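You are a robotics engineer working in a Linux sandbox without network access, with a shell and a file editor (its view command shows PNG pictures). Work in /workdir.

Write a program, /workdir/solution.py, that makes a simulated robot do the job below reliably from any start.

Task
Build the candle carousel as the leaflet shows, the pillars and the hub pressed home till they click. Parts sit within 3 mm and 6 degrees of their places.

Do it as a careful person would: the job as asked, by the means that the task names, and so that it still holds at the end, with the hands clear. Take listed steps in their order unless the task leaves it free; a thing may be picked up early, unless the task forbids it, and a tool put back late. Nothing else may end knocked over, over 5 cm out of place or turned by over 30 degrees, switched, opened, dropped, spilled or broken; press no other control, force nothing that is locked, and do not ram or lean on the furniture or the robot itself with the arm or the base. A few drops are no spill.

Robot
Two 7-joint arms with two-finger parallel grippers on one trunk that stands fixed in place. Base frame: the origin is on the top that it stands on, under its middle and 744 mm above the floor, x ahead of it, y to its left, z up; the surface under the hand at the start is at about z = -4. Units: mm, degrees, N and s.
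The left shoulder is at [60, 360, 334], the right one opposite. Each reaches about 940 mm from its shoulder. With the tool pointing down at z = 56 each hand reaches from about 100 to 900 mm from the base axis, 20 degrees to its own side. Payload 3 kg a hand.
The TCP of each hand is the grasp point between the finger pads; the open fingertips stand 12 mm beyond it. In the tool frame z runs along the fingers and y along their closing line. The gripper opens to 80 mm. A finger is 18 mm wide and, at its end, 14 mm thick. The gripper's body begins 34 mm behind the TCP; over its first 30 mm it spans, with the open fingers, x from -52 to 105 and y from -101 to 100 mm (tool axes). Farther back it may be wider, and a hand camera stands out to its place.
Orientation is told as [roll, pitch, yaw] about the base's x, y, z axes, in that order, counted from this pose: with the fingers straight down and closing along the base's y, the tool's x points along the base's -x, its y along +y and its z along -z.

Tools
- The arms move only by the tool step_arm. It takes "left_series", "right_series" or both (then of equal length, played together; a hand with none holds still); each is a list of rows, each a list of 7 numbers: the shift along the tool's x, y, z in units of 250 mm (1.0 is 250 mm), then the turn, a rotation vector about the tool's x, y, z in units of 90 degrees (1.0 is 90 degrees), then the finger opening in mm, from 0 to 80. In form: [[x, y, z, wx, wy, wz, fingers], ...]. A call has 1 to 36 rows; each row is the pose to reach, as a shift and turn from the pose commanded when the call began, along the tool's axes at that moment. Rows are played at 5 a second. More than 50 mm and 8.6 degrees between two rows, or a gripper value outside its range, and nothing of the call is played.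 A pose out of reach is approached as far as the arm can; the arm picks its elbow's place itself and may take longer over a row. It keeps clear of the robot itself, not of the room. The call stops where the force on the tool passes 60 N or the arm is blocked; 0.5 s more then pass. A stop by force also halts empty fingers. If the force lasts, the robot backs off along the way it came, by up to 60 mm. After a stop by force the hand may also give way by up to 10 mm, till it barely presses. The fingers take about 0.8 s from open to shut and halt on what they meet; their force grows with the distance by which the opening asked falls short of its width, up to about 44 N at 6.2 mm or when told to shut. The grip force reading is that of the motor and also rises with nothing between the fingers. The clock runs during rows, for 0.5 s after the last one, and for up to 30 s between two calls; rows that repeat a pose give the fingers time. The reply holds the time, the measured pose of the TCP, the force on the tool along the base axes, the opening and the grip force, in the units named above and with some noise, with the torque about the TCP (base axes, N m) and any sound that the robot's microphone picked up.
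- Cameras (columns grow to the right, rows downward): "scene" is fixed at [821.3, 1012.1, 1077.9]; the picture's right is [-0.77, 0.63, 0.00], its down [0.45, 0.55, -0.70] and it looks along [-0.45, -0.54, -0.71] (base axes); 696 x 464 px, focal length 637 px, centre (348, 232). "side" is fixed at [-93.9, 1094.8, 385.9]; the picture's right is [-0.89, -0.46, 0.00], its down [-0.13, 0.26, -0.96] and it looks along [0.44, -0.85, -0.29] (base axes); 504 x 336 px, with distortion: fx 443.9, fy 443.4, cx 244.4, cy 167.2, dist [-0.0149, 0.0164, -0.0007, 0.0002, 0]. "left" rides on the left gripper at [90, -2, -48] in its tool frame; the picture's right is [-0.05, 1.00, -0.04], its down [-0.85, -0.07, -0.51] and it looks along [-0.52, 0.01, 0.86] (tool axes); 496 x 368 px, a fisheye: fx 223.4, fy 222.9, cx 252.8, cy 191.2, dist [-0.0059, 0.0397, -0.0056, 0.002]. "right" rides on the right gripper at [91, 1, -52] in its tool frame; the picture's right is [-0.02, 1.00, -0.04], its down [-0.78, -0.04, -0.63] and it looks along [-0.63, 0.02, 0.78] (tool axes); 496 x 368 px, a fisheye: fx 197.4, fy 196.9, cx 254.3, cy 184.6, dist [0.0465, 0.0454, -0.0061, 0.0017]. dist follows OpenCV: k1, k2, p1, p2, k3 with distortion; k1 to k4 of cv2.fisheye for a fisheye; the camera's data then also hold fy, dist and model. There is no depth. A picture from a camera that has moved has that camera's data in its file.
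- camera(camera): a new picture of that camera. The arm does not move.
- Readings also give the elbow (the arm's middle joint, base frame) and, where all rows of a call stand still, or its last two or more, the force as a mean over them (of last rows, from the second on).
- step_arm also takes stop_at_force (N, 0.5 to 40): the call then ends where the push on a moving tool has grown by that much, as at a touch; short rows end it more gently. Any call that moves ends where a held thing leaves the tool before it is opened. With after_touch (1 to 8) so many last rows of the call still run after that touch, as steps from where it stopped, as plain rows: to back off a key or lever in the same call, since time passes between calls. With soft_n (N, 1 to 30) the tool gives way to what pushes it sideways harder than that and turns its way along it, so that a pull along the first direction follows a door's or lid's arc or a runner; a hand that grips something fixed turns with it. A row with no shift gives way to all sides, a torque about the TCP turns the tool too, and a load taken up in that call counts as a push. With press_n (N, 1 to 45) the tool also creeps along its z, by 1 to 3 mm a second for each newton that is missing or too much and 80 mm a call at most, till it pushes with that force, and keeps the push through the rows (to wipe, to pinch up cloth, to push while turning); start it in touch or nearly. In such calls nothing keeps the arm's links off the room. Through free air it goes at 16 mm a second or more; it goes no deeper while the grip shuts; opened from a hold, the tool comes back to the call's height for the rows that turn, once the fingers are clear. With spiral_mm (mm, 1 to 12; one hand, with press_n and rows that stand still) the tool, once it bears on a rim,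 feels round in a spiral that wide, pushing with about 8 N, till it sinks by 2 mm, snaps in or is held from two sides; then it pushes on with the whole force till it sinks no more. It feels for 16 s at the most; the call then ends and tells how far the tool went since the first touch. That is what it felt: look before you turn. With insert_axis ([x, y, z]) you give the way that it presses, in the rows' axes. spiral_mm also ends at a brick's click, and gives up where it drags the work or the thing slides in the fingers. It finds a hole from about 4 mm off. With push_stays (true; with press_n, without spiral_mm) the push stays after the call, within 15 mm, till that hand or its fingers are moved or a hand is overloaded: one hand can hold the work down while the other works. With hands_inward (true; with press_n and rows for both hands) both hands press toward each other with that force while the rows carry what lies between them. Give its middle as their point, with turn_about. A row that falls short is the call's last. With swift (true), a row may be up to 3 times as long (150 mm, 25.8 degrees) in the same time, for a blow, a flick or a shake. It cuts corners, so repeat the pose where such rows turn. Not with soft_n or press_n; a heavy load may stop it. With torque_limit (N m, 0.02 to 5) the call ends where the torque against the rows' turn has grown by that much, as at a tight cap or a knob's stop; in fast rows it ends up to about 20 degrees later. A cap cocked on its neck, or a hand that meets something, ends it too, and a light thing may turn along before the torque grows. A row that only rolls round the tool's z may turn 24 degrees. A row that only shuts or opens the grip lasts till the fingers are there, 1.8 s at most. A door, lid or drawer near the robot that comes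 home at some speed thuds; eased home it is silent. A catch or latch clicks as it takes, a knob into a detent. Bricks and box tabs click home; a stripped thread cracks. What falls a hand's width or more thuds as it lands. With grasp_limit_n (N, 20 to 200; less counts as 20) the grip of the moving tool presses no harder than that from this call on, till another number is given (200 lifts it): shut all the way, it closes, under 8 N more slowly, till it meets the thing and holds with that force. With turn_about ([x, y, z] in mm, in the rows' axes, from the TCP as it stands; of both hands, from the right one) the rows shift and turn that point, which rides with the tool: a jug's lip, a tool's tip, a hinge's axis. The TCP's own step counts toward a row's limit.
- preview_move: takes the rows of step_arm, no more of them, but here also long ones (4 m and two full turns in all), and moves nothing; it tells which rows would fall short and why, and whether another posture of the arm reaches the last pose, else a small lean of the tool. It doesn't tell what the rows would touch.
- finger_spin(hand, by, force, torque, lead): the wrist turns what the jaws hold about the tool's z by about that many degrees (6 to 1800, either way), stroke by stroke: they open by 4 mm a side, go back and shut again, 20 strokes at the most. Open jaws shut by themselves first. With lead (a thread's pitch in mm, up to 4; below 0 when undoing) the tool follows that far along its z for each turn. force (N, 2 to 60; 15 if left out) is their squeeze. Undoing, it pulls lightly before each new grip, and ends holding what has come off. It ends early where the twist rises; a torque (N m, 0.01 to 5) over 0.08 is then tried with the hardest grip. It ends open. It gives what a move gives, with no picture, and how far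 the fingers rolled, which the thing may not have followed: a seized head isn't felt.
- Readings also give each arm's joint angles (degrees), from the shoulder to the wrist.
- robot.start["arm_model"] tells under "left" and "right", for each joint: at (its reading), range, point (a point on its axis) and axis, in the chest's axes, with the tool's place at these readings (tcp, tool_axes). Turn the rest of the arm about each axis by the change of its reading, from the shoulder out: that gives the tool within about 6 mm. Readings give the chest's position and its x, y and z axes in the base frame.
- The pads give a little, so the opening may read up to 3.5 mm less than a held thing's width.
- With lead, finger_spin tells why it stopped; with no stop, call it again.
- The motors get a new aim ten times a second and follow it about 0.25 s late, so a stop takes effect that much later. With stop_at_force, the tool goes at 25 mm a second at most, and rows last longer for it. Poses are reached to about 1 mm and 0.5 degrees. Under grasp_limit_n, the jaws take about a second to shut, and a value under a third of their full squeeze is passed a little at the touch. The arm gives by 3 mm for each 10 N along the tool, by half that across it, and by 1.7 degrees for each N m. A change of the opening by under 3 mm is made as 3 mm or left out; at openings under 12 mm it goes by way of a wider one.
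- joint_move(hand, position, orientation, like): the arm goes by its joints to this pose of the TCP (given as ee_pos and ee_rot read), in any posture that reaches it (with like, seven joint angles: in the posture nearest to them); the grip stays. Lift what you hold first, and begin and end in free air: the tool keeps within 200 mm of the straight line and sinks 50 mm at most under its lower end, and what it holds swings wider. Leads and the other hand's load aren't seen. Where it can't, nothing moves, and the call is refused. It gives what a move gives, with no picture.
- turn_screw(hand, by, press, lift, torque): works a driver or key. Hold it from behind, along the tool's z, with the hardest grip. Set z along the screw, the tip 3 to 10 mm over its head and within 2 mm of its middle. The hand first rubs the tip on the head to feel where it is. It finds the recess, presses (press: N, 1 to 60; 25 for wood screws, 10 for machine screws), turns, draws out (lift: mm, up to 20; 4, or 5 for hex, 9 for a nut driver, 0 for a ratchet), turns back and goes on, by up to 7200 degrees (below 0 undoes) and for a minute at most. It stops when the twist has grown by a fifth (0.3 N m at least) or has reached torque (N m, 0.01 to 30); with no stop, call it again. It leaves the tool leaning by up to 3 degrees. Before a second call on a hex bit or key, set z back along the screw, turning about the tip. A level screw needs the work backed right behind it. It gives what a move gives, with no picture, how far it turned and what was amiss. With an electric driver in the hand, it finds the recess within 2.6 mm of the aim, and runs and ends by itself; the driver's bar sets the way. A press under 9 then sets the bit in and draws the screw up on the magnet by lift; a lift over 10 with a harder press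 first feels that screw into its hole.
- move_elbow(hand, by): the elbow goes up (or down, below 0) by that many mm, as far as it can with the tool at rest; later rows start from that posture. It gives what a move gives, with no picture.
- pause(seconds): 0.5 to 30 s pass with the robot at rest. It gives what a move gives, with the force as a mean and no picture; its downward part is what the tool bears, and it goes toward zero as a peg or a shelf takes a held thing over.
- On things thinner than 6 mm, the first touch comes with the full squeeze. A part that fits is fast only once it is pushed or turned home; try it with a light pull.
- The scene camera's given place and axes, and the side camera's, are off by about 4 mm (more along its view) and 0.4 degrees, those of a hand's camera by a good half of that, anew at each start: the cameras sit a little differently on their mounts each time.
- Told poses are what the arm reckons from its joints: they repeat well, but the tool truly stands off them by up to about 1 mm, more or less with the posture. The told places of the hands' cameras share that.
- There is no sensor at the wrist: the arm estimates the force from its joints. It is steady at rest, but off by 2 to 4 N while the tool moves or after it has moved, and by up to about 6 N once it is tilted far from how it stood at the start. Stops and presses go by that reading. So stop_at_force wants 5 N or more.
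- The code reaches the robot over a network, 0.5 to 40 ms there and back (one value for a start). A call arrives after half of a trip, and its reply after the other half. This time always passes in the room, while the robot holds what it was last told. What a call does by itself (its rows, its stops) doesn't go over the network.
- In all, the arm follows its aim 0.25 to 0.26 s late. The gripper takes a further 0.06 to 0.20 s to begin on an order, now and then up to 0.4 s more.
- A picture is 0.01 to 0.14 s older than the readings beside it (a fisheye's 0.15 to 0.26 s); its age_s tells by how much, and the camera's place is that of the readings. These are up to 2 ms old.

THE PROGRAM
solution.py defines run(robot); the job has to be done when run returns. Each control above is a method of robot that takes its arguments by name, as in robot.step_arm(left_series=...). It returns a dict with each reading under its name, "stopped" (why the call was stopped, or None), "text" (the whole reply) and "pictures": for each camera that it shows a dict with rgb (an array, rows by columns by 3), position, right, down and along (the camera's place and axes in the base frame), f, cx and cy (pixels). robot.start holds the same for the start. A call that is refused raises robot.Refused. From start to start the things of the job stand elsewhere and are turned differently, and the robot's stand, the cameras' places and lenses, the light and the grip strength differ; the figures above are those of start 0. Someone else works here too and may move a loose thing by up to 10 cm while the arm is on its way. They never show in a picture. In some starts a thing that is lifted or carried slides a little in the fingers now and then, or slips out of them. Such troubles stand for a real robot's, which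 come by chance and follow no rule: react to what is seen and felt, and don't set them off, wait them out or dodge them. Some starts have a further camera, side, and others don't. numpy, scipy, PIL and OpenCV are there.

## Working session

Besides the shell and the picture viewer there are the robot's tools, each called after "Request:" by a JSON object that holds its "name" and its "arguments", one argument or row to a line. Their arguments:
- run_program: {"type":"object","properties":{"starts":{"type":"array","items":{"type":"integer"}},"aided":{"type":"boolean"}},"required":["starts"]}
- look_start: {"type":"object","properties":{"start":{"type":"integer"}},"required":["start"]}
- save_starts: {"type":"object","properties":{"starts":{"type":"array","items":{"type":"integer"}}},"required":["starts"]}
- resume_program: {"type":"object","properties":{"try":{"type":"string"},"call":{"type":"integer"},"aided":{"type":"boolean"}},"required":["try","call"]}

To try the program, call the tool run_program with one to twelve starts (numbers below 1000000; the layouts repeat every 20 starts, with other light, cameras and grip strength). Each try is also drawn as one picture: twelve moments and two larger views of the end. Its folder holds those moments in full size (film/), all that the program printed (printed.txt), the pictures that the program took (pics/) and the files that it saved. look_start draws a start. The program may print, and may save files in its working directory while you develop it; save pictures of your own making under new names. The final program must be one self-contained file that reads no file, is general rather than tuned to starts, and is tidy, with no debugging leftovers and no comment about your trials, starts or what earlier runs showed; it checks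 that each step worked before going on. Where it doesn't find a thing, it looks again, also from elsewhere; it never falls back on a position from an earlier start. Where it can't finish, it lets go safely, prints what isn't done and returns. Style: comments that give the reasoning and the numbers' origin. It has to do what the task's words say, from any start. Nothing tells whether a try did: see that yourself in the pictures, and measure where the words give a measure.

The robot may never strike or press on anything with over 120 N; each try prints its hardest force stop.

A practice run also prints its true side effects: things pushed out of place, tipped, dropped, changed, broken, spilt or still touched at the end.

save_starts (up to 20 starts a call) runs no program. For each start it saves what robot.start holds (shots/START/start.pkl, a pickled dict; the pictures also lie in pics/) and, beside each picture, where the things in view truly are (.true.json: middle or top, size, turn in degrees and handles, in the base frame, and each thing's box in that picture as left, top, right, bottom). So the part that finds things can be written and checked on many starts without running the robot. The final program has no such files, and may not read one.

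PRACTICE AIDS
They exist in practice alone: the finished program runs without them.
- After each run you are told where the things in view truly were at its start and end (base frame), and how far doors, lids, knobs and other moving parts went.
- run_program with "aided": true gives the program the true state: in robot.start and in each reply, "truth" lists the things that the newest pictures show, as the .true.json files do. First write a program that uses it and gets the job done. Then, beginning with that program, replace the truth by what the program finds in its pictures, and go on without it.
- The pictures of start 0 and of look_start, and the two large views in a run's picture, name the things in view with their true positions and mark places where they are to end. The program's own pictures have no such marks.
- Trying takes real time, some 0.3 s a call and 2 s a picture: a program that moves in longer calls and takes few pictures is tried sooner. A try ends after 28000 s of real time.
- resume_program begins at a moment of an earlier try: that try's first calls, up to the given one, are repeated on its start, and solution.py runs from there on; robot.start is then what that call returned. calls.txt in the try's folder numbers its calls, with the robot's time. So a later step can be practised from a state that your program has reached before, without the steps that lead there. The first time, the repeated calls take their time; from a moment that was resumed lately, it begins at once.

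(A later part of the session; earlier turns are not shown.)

Request:
{"name": "run_program", "arguments": {
  "starts": [285954,396975,407996,519017,620038,731059,842060,953081,164102,275123,386144,497165]
}}

```text
start 285954: the program ran to its end; ended at 1101 s after 951 calls; force stops 0; side effects: none; picture: runs/062_start285954/film.png
truly, at the start (base frame, mm): carousel base middle [349.0, -38.0, 13.0], turned -86.0 degrees; spindle middle [510.0, 226.0, 96.0], turned -77.0 degrees; carousel disc middle [294.0, 220.0, 12.0], turned -123.0 degrees; fir tree middle [285.0, 343.0, 25.0], turned 160.0 degrees; toadstool middle [242.0, 274.0, 19.0], turned -125.0 degrees; wooden bell middle [226.0, 366.0, 19.0], turned -66.0 degrees; three-armed crown middle [426.0, -322.0, 15.0], turned -19.0 degrees; vane middle [246.0, -479.0, 19.0], turned -88.0 degrees; vane middle [293.0, -478.0, 19.0], turned -88.0 degrees; vane middle [339.0, -477.0, 19.0], turned -88.0 degrees; vane middle [386.0, -475.0, 19.0], turned -88.0 degrees; vane middle [433.0, -474.0, 19.0], turned -88.0 degrees; vane middle [479.0, -473.0, 19.0], turned -88.0 degrees; small red candle middle [390.0, 337.0, 30.0], turned 175.0 degrees; small red candle middle [400.0, 294.0, 30.0], turned 170.0 degrees; small red candle middle [410.0, 250.0, 30.0], turned 176.0 degrees
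truly, at the end (base frame, mm): carousel base middle [349.0, -39.0, 13.0], turned -86.0 degrees; spindle middle [349.0, -39.0, 112.0], turned -117.0 degrees; carousel disc middle [350.0, -39.0, 56.0], turned 152.0 degrees; fir tree middle [365.0, -10.0, 74.0], turned -131.0 degrees; toadstool middle [317.0, -41.0, 68.0], turned 22.0 degrees; wooden bell middle [367.0, -67.0, 69.0], turned -177.0 degrees; three-armed crown middle [343.0, -54.0, 179.0], turned -116.0 degrees; vane middle [299.0, -71.0, 235.0], turned -148.0 degrees; vane middle [297.0, -10.0, 235.0], turned 152.0 degrees; vane middle [352.0, -99.0, 235.0], turned -88.0 degrees; vane middle [401.0, -7.0, 234.0], turned 32.0 degrees; vane middle [403.0, -67.0, 234.0], turned -28.0 degrees; vane middle [348.0, 21.0, 235.0], turned 92.0 degrees; small red candle middle [392.0, -100.0, 46.0], turned -84.0 degrees; small red candle middle [382.0, 28.0, 46.0], turned -55.0 degrees; small red candle middle [275.0, -45.0, 46.0], turned 96.0 degrees
The carousel is built.

start 396975: the program ran to its end; ended at 1207 s after 1014 calls; force stops 0; side effects: none; picture: runs/062_start396975/film.png
truly, at the start (base frame, mm): carousel base middle [385.0, -126.0, 15.0], turned -84.0 degrees; spindle middle [459.0, 130.0, 104.0], turned -81.0 degrees; carousel disc middle [269.0, 118.0, 14.0], turned 146.0 degrees; fir tree middle [243.0, 257.0, 28.0], turned -55.0 degrees; toadstool middle [180.0, 206.0, 21.0], turned -123.0 degrees; wooden bell middle [199.0, 282.0, 22.0], turned 157.0 degrees; three-armed crown middle [438.0, -361.0, 19.0], turned 49.0 degrees; vane middle [269.0, -537.0, 22.0], turned -86.0 degrees; vane middle [319.0, -533.0, 22.0], turned -86.0 degrees; vane middle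 [368.0, -530.0, 22.0], turned -86.0 degrees; vane middle [417.0, -526.0, 22.0], turned -86.0 degrees; vane middle [467.0, -523.0, 22.0], turned -86.0 degrees; vane middle [516.0, -519.0, 22.0], turned -86.0 degrees; small red candle middle [345.0, 258.0, 34.0], turned -114.0 degrees; small red candle middle [353.0, 211.0, 34.0], turned -98.0 degrees; small red candle middle [368.0, 136.0, 34.0], turned -129.0 degrees
truly, at the end (base frame, mm): carousel base middle [387.0, -128.0, 15.0], turned -85.0 degrees; spindle middle [387.0, -127.0, 121.0], turned -103.0 degrees; carousel disc middle [387.0, -128.0, 61.0], turned 152.0 degrees; fir tree middle [403.0, -97.0, 80.0], turned 13.0 degrees; toadstool middle [352.0, -129.0, 74.0], turned 34.0 degrees; wooden bell middle [405.0, -157.0, 75.0], turned -161.0 degrees; three-armed crown middle [376.0, -112.0, 191.0], turned 125.0 degrees; vane middle [391.0, -190.0, 251.0], turned -87.0 degrees; vane middle [330.0, -97.0, 251.0], turned 153.0 degrees; vane middle [445.0, -155.0, 251.0], turned -27.0 degrees; vane middle [441.0, -91.0, 250.0], turned 33.0 degrees; vane middle [334.0, -161.0, 251.0], turned -147.0 degrees; vane middle [384.0, -62.0, 250.0], turned 93.0 degrees; small red candle middle [432.0, -193.0, 51.0], turned -12.0 degrees; small red candle middle [420.0, -56.0, 51.0], turned 98.0 degrees; small red candle middle [308.0, -135.0, 51.0], turned 141.0 degrees
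Setback with the bell or toadstool or tree: the fingers touched something on their way down
Setback with the pillar: the pillar slid in the fingers
Setback with the pillar: the pillar slid in the fingers
Setback with the crown: the crown slid in the fingers
The carousel is built.

start 407996: the program ran to its end; ended at 1096 s after 959 calls; force stops 0; side effects: none; picture: runs/062_start407996/film.png
truly, at the start (base frame, mm): carousel base middle [335.0, 9.0, 15.0], turned -46.0 degrees; spindle middle [461.0, 194.0, 98.0], turned -90.0 degrees; carousel disc middle [282.0, 206.0, 14.0], turned -155.0 degrees; fir tree middle [233.0, 290.0, 27.0], turned 131.0 degrees; toadstool middle [249.0, 386.0, 20.0], turned 55.0 degrees; wooden bell middle [272.0, 321.0, 21.0], turned 64.0 degrees; three-armed crown middle [412.0, -260.0, 19.0], turned 56.0 degrees; vane middle [269.0, -436.0, 21.0], turned -85.0 degrees; vane middle [316.0, -433.0, 21.0], turned -85.0 degrees; vane middle [362.0, -429.0, 21.0], turned -85.0 degrees; vane middle [409.0, -425.0, 21.0], turned -85.0 degrees; vane middle [455.0, -421.0, 21.0], turned -85.0 degrees; vane middle [501.0, -417.0, 21.0], turned -85.0 degrees; small red candle middle [370.0, 330.0, 32.0], turned -30.0 degrees; small red candle middle [349.0, 290.0, 32.0], turned -95.0 degrees; small red candle middle [347.0, 230.0, 32.0], turned 18.0 degrees
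truly, at the end (base frame, mm): carousel base middle [336.0, 9.0, 15.0], turned -46.0 degrees; spindle middle [336.0, 9.0, 114.0], turned -121.0 degrees; carousel disc middle [335.0, 9.0, 57.0], turned -167.0 degrees; fir tree middle [328.0, 41.0, 76.0], turned -162.0 degrees; toadstool middle [312.0, -12.0, 70.0], turned -52.0 degrees; wooden bell middle [367.0, 0.0, 71.0], turned 71.0 degrees; three-armed crown middle [348.0, 21.0, 180.0], turned 44.0 degrees; vane middle [319.0, -47.0, 237.0], turned -107.0 degrees; vane middle [377.0, -33.0, 236.0], turned -47.0 degrees; vane middle [295.0, 54.0, 236.0], turned 133.0 degrees; vane middle [353.0, 68.0, 235.0], turned 73.0 degrees; vane middle [277.0, -3.0, 236.0], turned -167.0 degrees; vane middle [395.0, 24.0, 236.0], turned 13.0 degrees; small red candle middle [317.0, 81.0, 48.0], turned -133.0 degrees; small red candle middle [407.0, -11.0, 48.0], turned 35.0 degrees; small red candle middle [282.0, -44.0, 48.0], turned -83.0 degrees
Setback with the candle: the candle left the fingers
The carousel is built.

start 519017: the program ran to its end; ended at 1107 s after 967 calls; force stops 0; side effects: none; picture: runs/062_start519017/film.png
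truly, at the start (base frame, mm): carousel base middle [368.0, 20.0, 16.0], turned -91.0 degrees; spindle middle [475.0, 227.0, 100.0], turned -83.0 degrees; carousel disc middle [277.0, 235.0, 15.0], turned -30.0 degrees; fir tree middle [220.0, 295.0, 28.0], turned 29.0 degrees; toadstool middle [269.0, 364.0, 22.0], turned 59.0 degrees; wooden bell middle [209.0, 395.0, 23.0], turned 80.0 degrees; three-armed crown middle [443.0, -241.0, 19.0], turned -70.0 degrees; vane middle [272.0, -460.0, 22.0], turned -81.0 degrees; vane middle [318.0, -453.0, 22.0], turned -81.0 degrees; vane middle [365.0, -446.0, 22.0], turned -81.0 degrees; vane middle [411.0, -439.0, 22.0], turned -81.0 degrees; vane middle [458.0, -432.0, 22.0], turned -81.0 degrees; vane middle [504.0, -425.0, 22.0], turned -81.0 degrees; small red candle middle [367.0, 353.0, 33.0], turned 19.0 degrees; small red candle middle [372.0, 308.0, 33.0], turned 132.0 degrees; small red candle middle [377.0, 263.0, 33.0], turned -94.0 degrees
truly, at the end (base frame, mm): carousel base middle [368.0, 20.0, 16.0], turned -91.0 degrees; spindle middle [368.0, 20.0, 116.0], turned -119.0 degrees; carousel disc middle [368.0, 20.0, 59.0], turned 149.0 degrees; fir tree middle [385.0, 48.0, 78.0], turned 73.0 degrees; toadstool middle [335.0, 20.0, 72.0], turned -80.0 degrees; wooden bell middle [384.0, -9.0, 73.0], turned -81.0 degrees; three-armed crown middle [360.0, 35.0, 183.0], turned 119.0 degrees; vane middle [367.0, -40.0, 240.0], turned -91.0 degrees; vane middle [315.0, -8.0, 240.0], turned -151.0 degrees; vane middle [316.0, 53.0, 239.0], turned 149.0 degrees; vane middle [421.0, -10.0, 239.0], turned -31.0 degrees; vane middle [369.0, 82.0, 239.0], turned 89.0 degrees; vane middle [422.0, 51.0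, 239.0], turned 29.0 degrees; small red candle middle [293.0, 21.0, 49.0], turned -66.0 degrees; small red candle middle [407.0, 84.0, 49.0], turned -98.0 degrees; small red candle middle [405.0, -46.0, 49.0], turned -59.0 degrees
The disc is not where it was.
Setback with the disc: something was moved
The carousel is built.

start 620038: the program ran to its end; ended at 1157 s after 996 calls; force stops 0; side effects: none; picture: runs/062_start620038/film.png
truly, at the start (base frame, mm): carousel base middle [367.0, -129.0, 15.0], turned -102.0 degrees; spindle middle [431.0, 104.0, 103.0], turned -89.0 degrees; carousel disc middle [220.0, 137.0, 14.0], turned -45.0 degrees; fir tree middle [243.0, 257.0, 28.0], turned -89.0 degrees; toadstool middle [195.0, 221.0, 21.0], turned 113.0 degrees; wooden bell middle [176.0, 298.0, 22.0], turned 34.0 degrees; three-armed crown middle [419.0, -408.0, 19.0], turned 83.0 degrees; vane middle [214.0, -549.0, 21.0], turned -90.0 degrees; vane middle [263.0, -549.0, 21.0], turned -90.0 degrees; vane middle [312.0, -549.0, 21.0], turned -90.0 degrees; vane middle [361.0, -548.0, 21.0], turned -90.0 degrees; vane middle [410.0, -548.0, 21.0], turned -90.0 degrees; vane middle [460.0, -547.0, 21.0], turned -90.0 degrees; small red candle middle [331.0, 245.0, 33.0], turned 163.0 degrees; small red candle middle [332.0, 198.0, 33.0], turned -61.0 degrees; small red candle middle [334.0, 151.0, 33.0], turned -145.0 degrees
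truly, at the end (base frame, mm): carousel base middle [366.0, -128.0, 15.0], turned -102.0 degrees; spindle middle [367.0, -128.0, 120.0], turned -106.0 degrees; carousel disc middle [367.0, -128.0, 60.0], turned 139.0 degrees; fir tree middle [390.0, -102.0, 79.0], turned -30.0 degrees; toadstool middle [333.0, -121.0, 73.0], turned -114.0 degrees; wooden bell middle [377.0, -160.0, 74.0], turned 34.0 degrees; three-armed crown middle [384.0, -132.0, 189.0], turned -12.0 degrees; vane middle [354.0, -189.0, 249.0], turned -102.0 degrees; vane middle [320.0, -84.0, 248.0], turned 138.0 degrees; vane middle [414.0, -170.0, 249.0], turned -42.0 degrees; vane middle [306.0, -146.0, 249.0], turned -162.0 degrees; vane middle [428.0, -107.0, 248.0], turned 18.0 degrees; vane middle [380.0, -65.0, 248.0], turned 78.0 degrees; small red candle middle [390.0, -203.0, 50.0], turned -102.0 degrees; small red candle middle [419.0, -70.0, 50.0], turned 117.0 degrees; small red candle middle [289.0, -112.0, 50.0], turned 129.0 degrees
Setback with the bell: the fingers touched something on their way down
Setback with the bell: the fingers touched something on their way down
The carousel is built.

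start 731059: the program ran to its end; ended at 1176 s after 1009 calls; force stops 0; side effects: none; picture: runs/062_start731059/film.png
truly, at the start (base frame, mm): carousel base middle [334.0, 27.0, 18.0], turned -101.0 degrees; spindle middle [515.0, 238.0, 106.0], turned -97.0 degrees; carousel disc middle [293.0, 279.0, 18.0], turned -22.0 degrees; fir tree middle [377.0, 405.0, 31.0], turned 164.0 degrees; toadstool middle [277.0, 374.0, 24.0], turned 114.0 degrees; wooden bell middle [283.0, 484.0, 25.0], turned -125.0 degrees; three-armed crown middle [375.0, -170.0, 15.0], turned -88.0 degrees; vane middle [213.0, -405.0, 25.0], turned -90.0 degrees; vane middle [262.0, -405.0, 25.0], turned -90.0 degrees; vane middle [311.0, -405.0, 25.0], turned -90.0 degrees; vane middle [360.0, -405.0, 25.0], turned -90.0 degrees; vane middle [409.0, -405.0, 25.0], turned -90.0 degrees; vane middle [457.0, -405.0, 25.0], turned -90.0 degrees; small red candle middle [438.0, 386.0, 37.0], turned -97.0 degrees; small red candle middle [431.0, 339.0, 37.0], turned -153.0 degrees; small red candle middle [425.0, 293.0, 37.0], turned -17.0 degrees
truly, at the end (base frame, mm): carousel base middle [334.0, 27.0, 18.0], turned -102.0 degrees; spindle middle [334.0, 28.0, 123.0], turned -138.0 degrees; carousel disc middle [334.0, 27.0, 63.0], turned -102.0 degrees; fir tree middle [301.0, 34.0, 83.0], turned -88.0 degrees; toadstool middle [345.0, -5.0, 76.0], turned 79.0 degrees; wooden bell middle [357.0, 53.0, 77.0], turned -65.0 degrees; three-armed crown middle [322.0, 14.0, 192.0], turned -132.0 degrees; vane middle [379.0, -15.0, 251.0], turned -43.0 degrees; vane middle [319.0, -33.0, 251.0], turned -103.0 degrees; vane middle [393.0, 47.0, 251.0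], turned 17.0 degrees; vane middle [287.0, 71.0, 250.0], turned 137.0 degrees; vane middle [273.0, 9.0, 250.0], turned -163.0 degrees; vane middle [347.0, 90.0, 250.0], turned 77.0 degrees; small red candle middle [258.0, 43.0, 53.0], turned -50.0 degrees; small red candle middle [387.0, 85.0, 53.0], turned -21.0 degrees; small red candle middle [359.0, -47.0, 53.0], turned 19.0 degrees
The carousel is built.

start 842060: the program ran to its end; ended at 1174 s after 950 calls; force stops 0; side effects: none; picture: runs/062_start842060/film.png
truly, at the start (base frame, mm): carousel base middle [362.0, 183.0, 17.0], turned -105.0 degrees; spindle middle [481.0, 424.0, 100.0], turned -81.0 degrees; carousel disc middle [292.0, 418.0, 16.0], turned -76.0 degrees; fir tree middle [227.0, 486.0, 29.0], turned -48.0 degrees; toadstool middle [205.0, 581.0, 23.0], turned 109.0 degrees; wooden bell middle [306.0, 544.0, 24.0], turned 148.0 degrees; three-armed crown middle [416.0, -66.0, 19.0], turned 76.0 degrees; vane middle [229.0, -225.0, 23.0], turned -95.0 degrees; vane middle [275.0, -229.0, 23.0], turned -95.0 degrees; vane middle [321.0, -234.0, 23.0], turned -95.0 degrees; vane middle [367.0, -238.0, 23.0], turned -95.0 degrees; vane middle [413.0, -242.0, 23.0], turned -95.0 degrees; vane middle [459.0, -247.0, 23.0], turned -95.0 degrees; small red candle middle [352.0, 531.0, 34.0], turned -41.0 degrees; small red candle middle [351.0, 491.0, 34.0], turned -1.0 degrees; small red candle middle [363.0, 449.0, 34.0], turned 20.0 degrees
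truly, at the end (base frame, mm): carousel base middle [362.0, 184.0, 17.0], turned -105.0 degrees; spindle middle [363.0, 184.0, 116.0], turned -118.0 degrees; carousel disc middle [363.0, 184.0, 60.0], turned -101.0 degrees; fir tree middle [331.0, 190.0, 78.0], turned 85.0 degrees; toadstool middle [373.0, 153.0, 72.0], turned -53.0 degrees; wooden bell middle [384.0, 208.0, 73.0], turned 111.0 degrees; three-armed crown middle [350.0, 171.0, 181.0], turned -135.0 degrees; vane middle [322.0, 227.0, 237.0], turned 134.0 degrees; vane middle [405.0, 140.0, 237.0], turned -46.0 degrees; vane middle [421.0, 198.0, 237.0], turned 14.0 degrees; vane middle [380.0, 241.0, 237.0], turned 74.0 degrees; vane middle [305.0, 169.0, 237.0], turned -166.0 degrees; vane middle [347.0, 126.0, 237.0], turned -106.0 degrees; small red candle middle [415.0, 236.0, 50.0], turned -151.0 degrees; small red candle middle [291.0, 202.0, 50.0], turned -39.0 degrees; small red candle middle [382.0, 112.0, 50.0], turned -7.0 degrees
The tray is not where it was.
Setback with the vane: something was moved
The carousel is built.

start 953081: the program ran to its end; ended at 1089 s after 924 calls; force stops 0; side effects: none; picture: runs/062_start953081/film.png
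truly, at the start (base frame, mm): carousel base middle [347.0, -68.0, 19.0], turned -66.0 degrees; spindle middle [455.0, 191.0, 104.0], turned -97.0 degrees; carousel disc middle [263.0, 238.0, 18.0], turned 39.0 degrees; fir tree middle [237.0, 403.0, 31.0], turned 124.0 degrees; toadstool middle [214.0, 341.0, 24.0], turned 172.0 degrees; wooden bell middle [280.0, 373.0, 25.0], turned -32.0 degrees; three-armed crown middle [385.0, -327.0, 23.0], turned -99.0 degrees; vane middle [188.0, -423.0, 25.0], turned -99.0 degrees; vane middle [235.0, -430.0, 25.0], turned -99.0 degrees; vane middle [282.0, -437.0, 25.0], turned -99.0 degrees; vane middle [329.0, -444.0, 25.0], turned -99.0 degrees; vane middle [376.0, -451.0, 25.0], turned -99.0 degrees; vane middle [423.0, -458.0, 25.0], turned -99.0 degrees; small red candle middle [379.0, 340.0, 36.0], turned -65.0 degrees; small red candle middle [348.0, 306.0, 36.0], turned -52.0 degrees; small red candle middle [356.0, 226.0, 36.0], turned 5.0 degrees
truly, at the end (base frame, mm): carousel base middle [347.0, -69.0, 19.0], turned -66.0 degrees; spindle middle [347.0, -68.0, 120.0], turned -127.0 degrees; carousel disc middle [347.0, -68.0, 62.0], turned 176.0 degrees; fir tree middle [349.0, -34.0, 81.0], turned 173.0 degrees; toadstool middle [317.0, -83.0, 75.0], turned 78.0 degrees; wooden bell middle [375.0, -87.0, 76.0], turned -20.0 degrees; three-armed crown middle [346.0, -85.0, 188.0], turned -96.0 degrees; vane middle [312.0, -117.0, 245.0], turned -125.0 degrees; vane middle [286.0, -62.0, 245.0], turned 175.0 degrees; vane middle [409.0, -72.0, 245.0], turned -5.0 degrees; vane middle [374.0, -123.0, 245.0], turned -65.0 degrees; vane middle [383.0, -16.0, 244.0], turned 55.0 degrees; vane middle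 [321.0, -11.0, 244.0], turned 115.0 degrees; small red candle middle [409.0, -113.0, 52.0], turned 69.0 degrees; small red candle middle [355.0, 7.0, 52.0], turned 9.0 degrees; small red candle middle [278.0, -100.0, 53.0], turned -116.0 degrees
The carousel is built.

start 164102: the program ran to its end; ended at 670 s after 497 calls; force stops 0; side effects: none; picture: runs/062_start164102/film.png
truly, at the start (base frame, mm): carousel base middle [368.0, 30.0, 20.0], turned -81.0 degrees; spindle middle [478.0, 236.0, 106.0], turned -87.0 degrees; carousel disc middle [292.0, 244.0, 19.0], turned -8.0 degrees; fir tree middle [250.0, 397.0, 33.0], turned -27.0 degrees; toadstool middle [241.0, 318.0, 26.0], turned 119.0 degrees; wooden bell middle [299.0, 367.0, 27.0], turned 170.0 degrees; three-armed crown middle [471.0, -229.0, 25.0], turned -90.0 degrees; vane middle [290.0, -355.0, 27.0], turned -90.0 degrees; vane middle [338.0, -354.0, 27.0], turned -90.0 degrees; vane middle [386.0, -354.0, 27.0], turned -90.0 degrees; vane middle [433.0, -354.0, 27.0], turned -90.0 degrees; vane middle [481.0, -354.0, 27.0], turned -90.0 degrees; vane middle [529.0, -353.0, 27.0], turned -90.0 degrees; small red candle middle [383.0, 371.0, 38.0], turned -171.0 degrees; small red candle middle [361.0, 337.0, 38.0], turned 164.0 degrees; small red candle middle [388.0, 280.0, 38.0], turned 102.0 degrees
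truly, at the end (base frame, mm): carousel base middle [368.0, 30.0, 20.0], turned -81.0 degrees; spindle middle [371.0, 29.0, 122.0], turned -119.0 degrees; carousel disc middle [369.0, 29.0, 64.0], turned -80.0 degrees; fir tree middle [224.0, 342.0, 12.0], turned -3.0 degrees; toadstool middle [390.0, 4.0, 75.0], turned 159.0 degrees; wooden bell middle [380.0, 61.0, 77.0], turned -103.0 degrees; three-armed crown middle [471.0, -229.0, 25.0], turned -90.0 degrees; vane middle [290.0, -355.0, 27.0], turned -90.0 degrees; vane middle [338.0, -354.0, 27.0], turned -90.0 degrees; vane middle [386.0, -354.0, 27.0], turned -90.0 degrees; vane middle [433.0, -354.0, 27.0], turned -90.0 degrees; vane middle [481.0, -354.0, 27.0], turned -90.0 degrees; vane middle [529.0, -353.0, 27.0], turned -90.0 degrees; small red candle middle [383.0, 371.0, 38.0], turned -171.0 degrees; small red candle middle [361.0, 337.0, 38.0], turned 164.0 degrees; small red candle middle [388.0, 280.0, 38.0], turned 102.0 degrees
Setback with the bell or toadstool or tree: the tree slid in the fingers
Setback with the bell or toadstool or tree: the tree left the fingers
Setback with the bell or toadstool or tree: the tree slid in the fingers
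Setback with the bell or toadstool or tree: the tree left the fingers
Setback with the tree: no hand can take it
Setback with the tree: no hand can take it
Setback with the tree: no hand can take it
Setback with the tree: no hand can take it
Setback with the tree: no hand can take it
Setback with the tree: no hand can take it
Setback with the tree: no hand can take it
Setback with the tree: no hand can take it
Setback with the tree: no hand can take it
Setback with the tree: no hand can take it
Setback with the tree: no hand can take it
Setback with the tree: no hand can take it
Setback with the tree: no hand can take it
Setback with the tree: no hand can take it
Setback with the tree: no hand can take it
Setback with the tree: no hand can take it
Not done: no hand can take it; not mounted: tree, candle, candle, candle, pillar, pillar, pillar, crown, hub, vane, vane, vane, vane, vane, vane

start 275123: the program ran to its end; ended at 1070 s after 944 calls; force stops 0; side effects: none; picture: runs/062_start275123/film.png
truly, at the start (base frame, mm): carousel base middle [327.0, 5.0, 16.0], turned -105.0 degrees; spindle middle [485.0, 197.0, 99.0], turned -85.0 degrees; carousel disc middle [288.0, 190.0, 15.0], turned 21.0 degrees; fir tree middle [264.0, 276.0, 28.0], turned 85.0 degrees; toadstool middle [217.0, 385.0, 21.0], turned 19.0 degrees; wooden bell middle [308.0, 334.0, 22.0], turned -125.0 degrees; three-armed crown middle [436.0, -254.0, 20.0], turned -15.0 degrees; vane middle [260.0, -456.0, 22.0], turned -81.0 degrees; vane middle [307.0, -449.0, 22.0], turned -81.0 degrees; vane middle [353.0, -442.0, 22.0], turned -81.0 degrees; vane middle [399.0, -435.0, 22.0], turned -81.0 degrees; vane middle [445.0, -428.0, 22.0], turned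 -81.0 degrees; vane middle [491.0, -421.0, 22.0], turned -81.0 degrees; small red candle middle [381.0, 325.0, 33.0], turned -85.0 degrees; small red candle middle [385.0, 280.0, 33.0], turned 59.0 degrees; small red candle middle [389.0, 236.0, 33.0], turned 96.0 degrees
truly, at the end (base frame, mm): carousel base middle [326.0, 6.0, 16.0], turned -105.0 degrees; spindle middle [326.0, 6.0, 115.0], turned -111.0 degrees; carousel disc middle [326.0, 6.0, 59.0], turned 16.0 degrees; fir tree middle [335.0, -26.0, 78.0], turned -20.0 degrees; toadstool middle [348.0, 30.0, 71.0], turned 42.0 degrees; wooden bell middle [294.0, 14.0, 72.0], turned 125.0 degrees; three-armed crown middle [321.0, 23.0, 182.0], turned 105.0 degrees; vane middle [311.0, -51.0, 238.0], turned -104.0 degrees; vane middle [369.0, -35.0, 238.0], turned -44.0 degrees; vane middle [283.0, 50.0, 237.0], turned 136.0 degrees; vane middle [341.0, 66.0, 237.0], turned 76.0 degrees; vane middle [268.0, -9.0, 238.0], turned -164.0 degrees; vane middle [384.0, 24.0, 237.0], turned 16.0 degrees; small red candle middle [254.0, 25.0, 49.0], turned 117.0 degrees; small red candle middle [379.0, 59.0, 49.0], turned 175.0 degrees; small red candle middle [346.0, -67.0, 49.0], turned 119.0 degrees
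The carousel is built.

start 386144: the program ran to its end; ended at 1110 s after 966 calls; force stops 0; side effects: none; picture: runs/062_start386144/film.png
truly, at the start (base frame, mm): carousel base middle [349.0, -104.0, 18.0], turned -53.0 degrees; spindle middle [510.0, 121.0, 102.0], turned -94.0 degrees; carousel disc middle [329.0, 153.0, 18.0], turned -173.0 degrees; fir tree middle [362.0, 276.0, 31.0], turned 59.0 degrees; toadstool middle [313.0, 224.0, 24.0], turned -159.0 degrees; wooden bell middle [303.0, 300.0, 25.0], turned 143.0 degrees; three-armed crown middle [437.0, -325.0, 19.0], turned 143.0 degrees; vane middle [219.0, -475.0, 25.0], turned -105.0 degrees; vane middle [264.0, -488.0, 25.0], turned -105.0 degrees; vane middle [309.0, -500.0, 25.0], turned -105.0 degrees; vane middle [354.0, -512.0, 25.0], turned -105.0 degrees; vane middle [399.0, -524.0, 25.0], turned -105.0 degrees; vane middle [444.0, -537.0, 25.0], turned -105.0 degrees; small red candle middle [448.0, 241.0, 36.0], turned 105.0 degrees; small red candle middle [425.0, 215.0, 36.0], turned -94.0 degrees; small red candle middle [437.0, 147.0, 36.0], turned 17.0 degrees
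truly, at the end (base frame, mm): carousel base middle [349.0, -104.0, 18.0], turned -53.0 degrees; spindle middle [349.0, -104.0, 118.0], turned -127.0 degrees; carousel disc middle [349.0, -104.0, 61.0], turned 70.0 degrees; fir tree middle [380.0, -116.0, 80.0], turned 81.0 degrees; toadstool middle [344.0, -72.0, 73.0], turned 85.0 degrees; wooden bell middle [324.0, -125.0, 74.0], turned 20.0 degrees; three-armed crown middle [351.0, -121.0, 184.0], turned -83.0 degrees; vane middle [383.0, -153.0, 240.0], turned -56.0 degrees; vane middle [289.0, -107.0, 240.0], turned -176.0 degrees; vane middle [323.0, -157.0, 240.0], turned -116.0 degrees; vane middle [315.0, -53.0, 240.0], turned 124.0 degrees; vane middle [375.0, -48.0, 240.0], turned 64.0 degrees; vane middle [409.0, -98.0, 240.0], turned 4.0 degrees; small red candle middle [290.0, -149.0, 52.0], turned 119.0 degrees; small red candle middle [417.0, -133.0, 52.0], turned 1.0 degrees; small red candle middle [341.0, -30.0, 52.0], turned 161.0 degrees
Setback with the crown: a close look calls for another plan
The carousel is built.

start 497165: the program ran to its end; ended at 1109 s after 938 calls; force stops 0; side effects: none; picture: runs/062_start497165/film.png
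truly, at the start (base frame, mm): carousel base middle [355.0, -36.0, 16.0], turned -109.0 degrees; spindle middle [470.0, 148.0, 101.0], turned -96.0 degrees; carousel disc middle [282.0, 203.0, 15.0], turned 4.0 degrees; fir tree middle [327.0, 305.0, 28.0], turned 1.0 degrees; toadstool middle [250.0, 288.0, 22.0], turned -153.0 degrees; wooden bell middle [244.0, 371.0, 23.0], turned -140.0 degrees; three-armed crown middle [403.0, -296.0, 20.0], turned -96.0 degrees; vane middle [199.0, -390.0, 22.0], turned -103.0 degrees; vane middle [245.0, -401.0, 22.0], turned -103.0 degrees; vane middle [291.0, -411.0, 22.0], turned -103.0 degrees; vane middle [337.0, -422.0, 22.0], turned -103.0 degrees; vane middle [383.0, -433.0, 22.0], turned -103.0 degrees; vane middle [429.0, -443.0, 22.0], turned -103.0 degrees; small red candle middle [395.0, 294.0, 34.0], turned 71.0 degrees; small red candle middle [390.0, 249.0, 34.0], turned 83.0 degrees; small red candle middle [374.0, 177.0, 34.0], turned 5.0 degrees
truly, at the end (base frame, mm): carousel base middle [356.0, -36.0, 16.0], turned -109.0 degrees; spindle middle [356.0, -35.0, 117.0], turned -122.0 degrees; carousel disc middle [356.0, -36.0, 60.0], turned 131.0 degrees; fir tree middle [380.0, -15.0, 78.0], turned 116.0 degrees; toadstool middle [325.0, -25.0, 72.0], turned 76.0 degrees; wooden bell middle [362.0, -69.0, 73.0], turned -153.0 degrees; three-armed crown middle [352.0, -18.0, 184.0], turned 101.0 degrees; vane middle [395.0, -83.0, 240.0], turned -50.0 degrees; vane middle [318.0, 12.0, 241.0], turned 130.0 degrees; vane middle [296.0, -45.0, 241.0], turned -170.0 degrees; vane middle [417.0, -25.0, 240.0], turned 10.0 degrees; vane middle [378.0, 22.0, 240.0], turned 70.0 degrees; vane middle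 [335.0, -93.0, 241.0], turned -111.0 degrees; small red candle middle [370.0, -109.0, 50.0], turned 112.0 degrees; small red candle middle [285.0, -10.0, 50.0], turned 14.0 degrees; small red candle middle [413.0, 13.0, 50.0], turned 81.0 degrees
The carousel is built.
```

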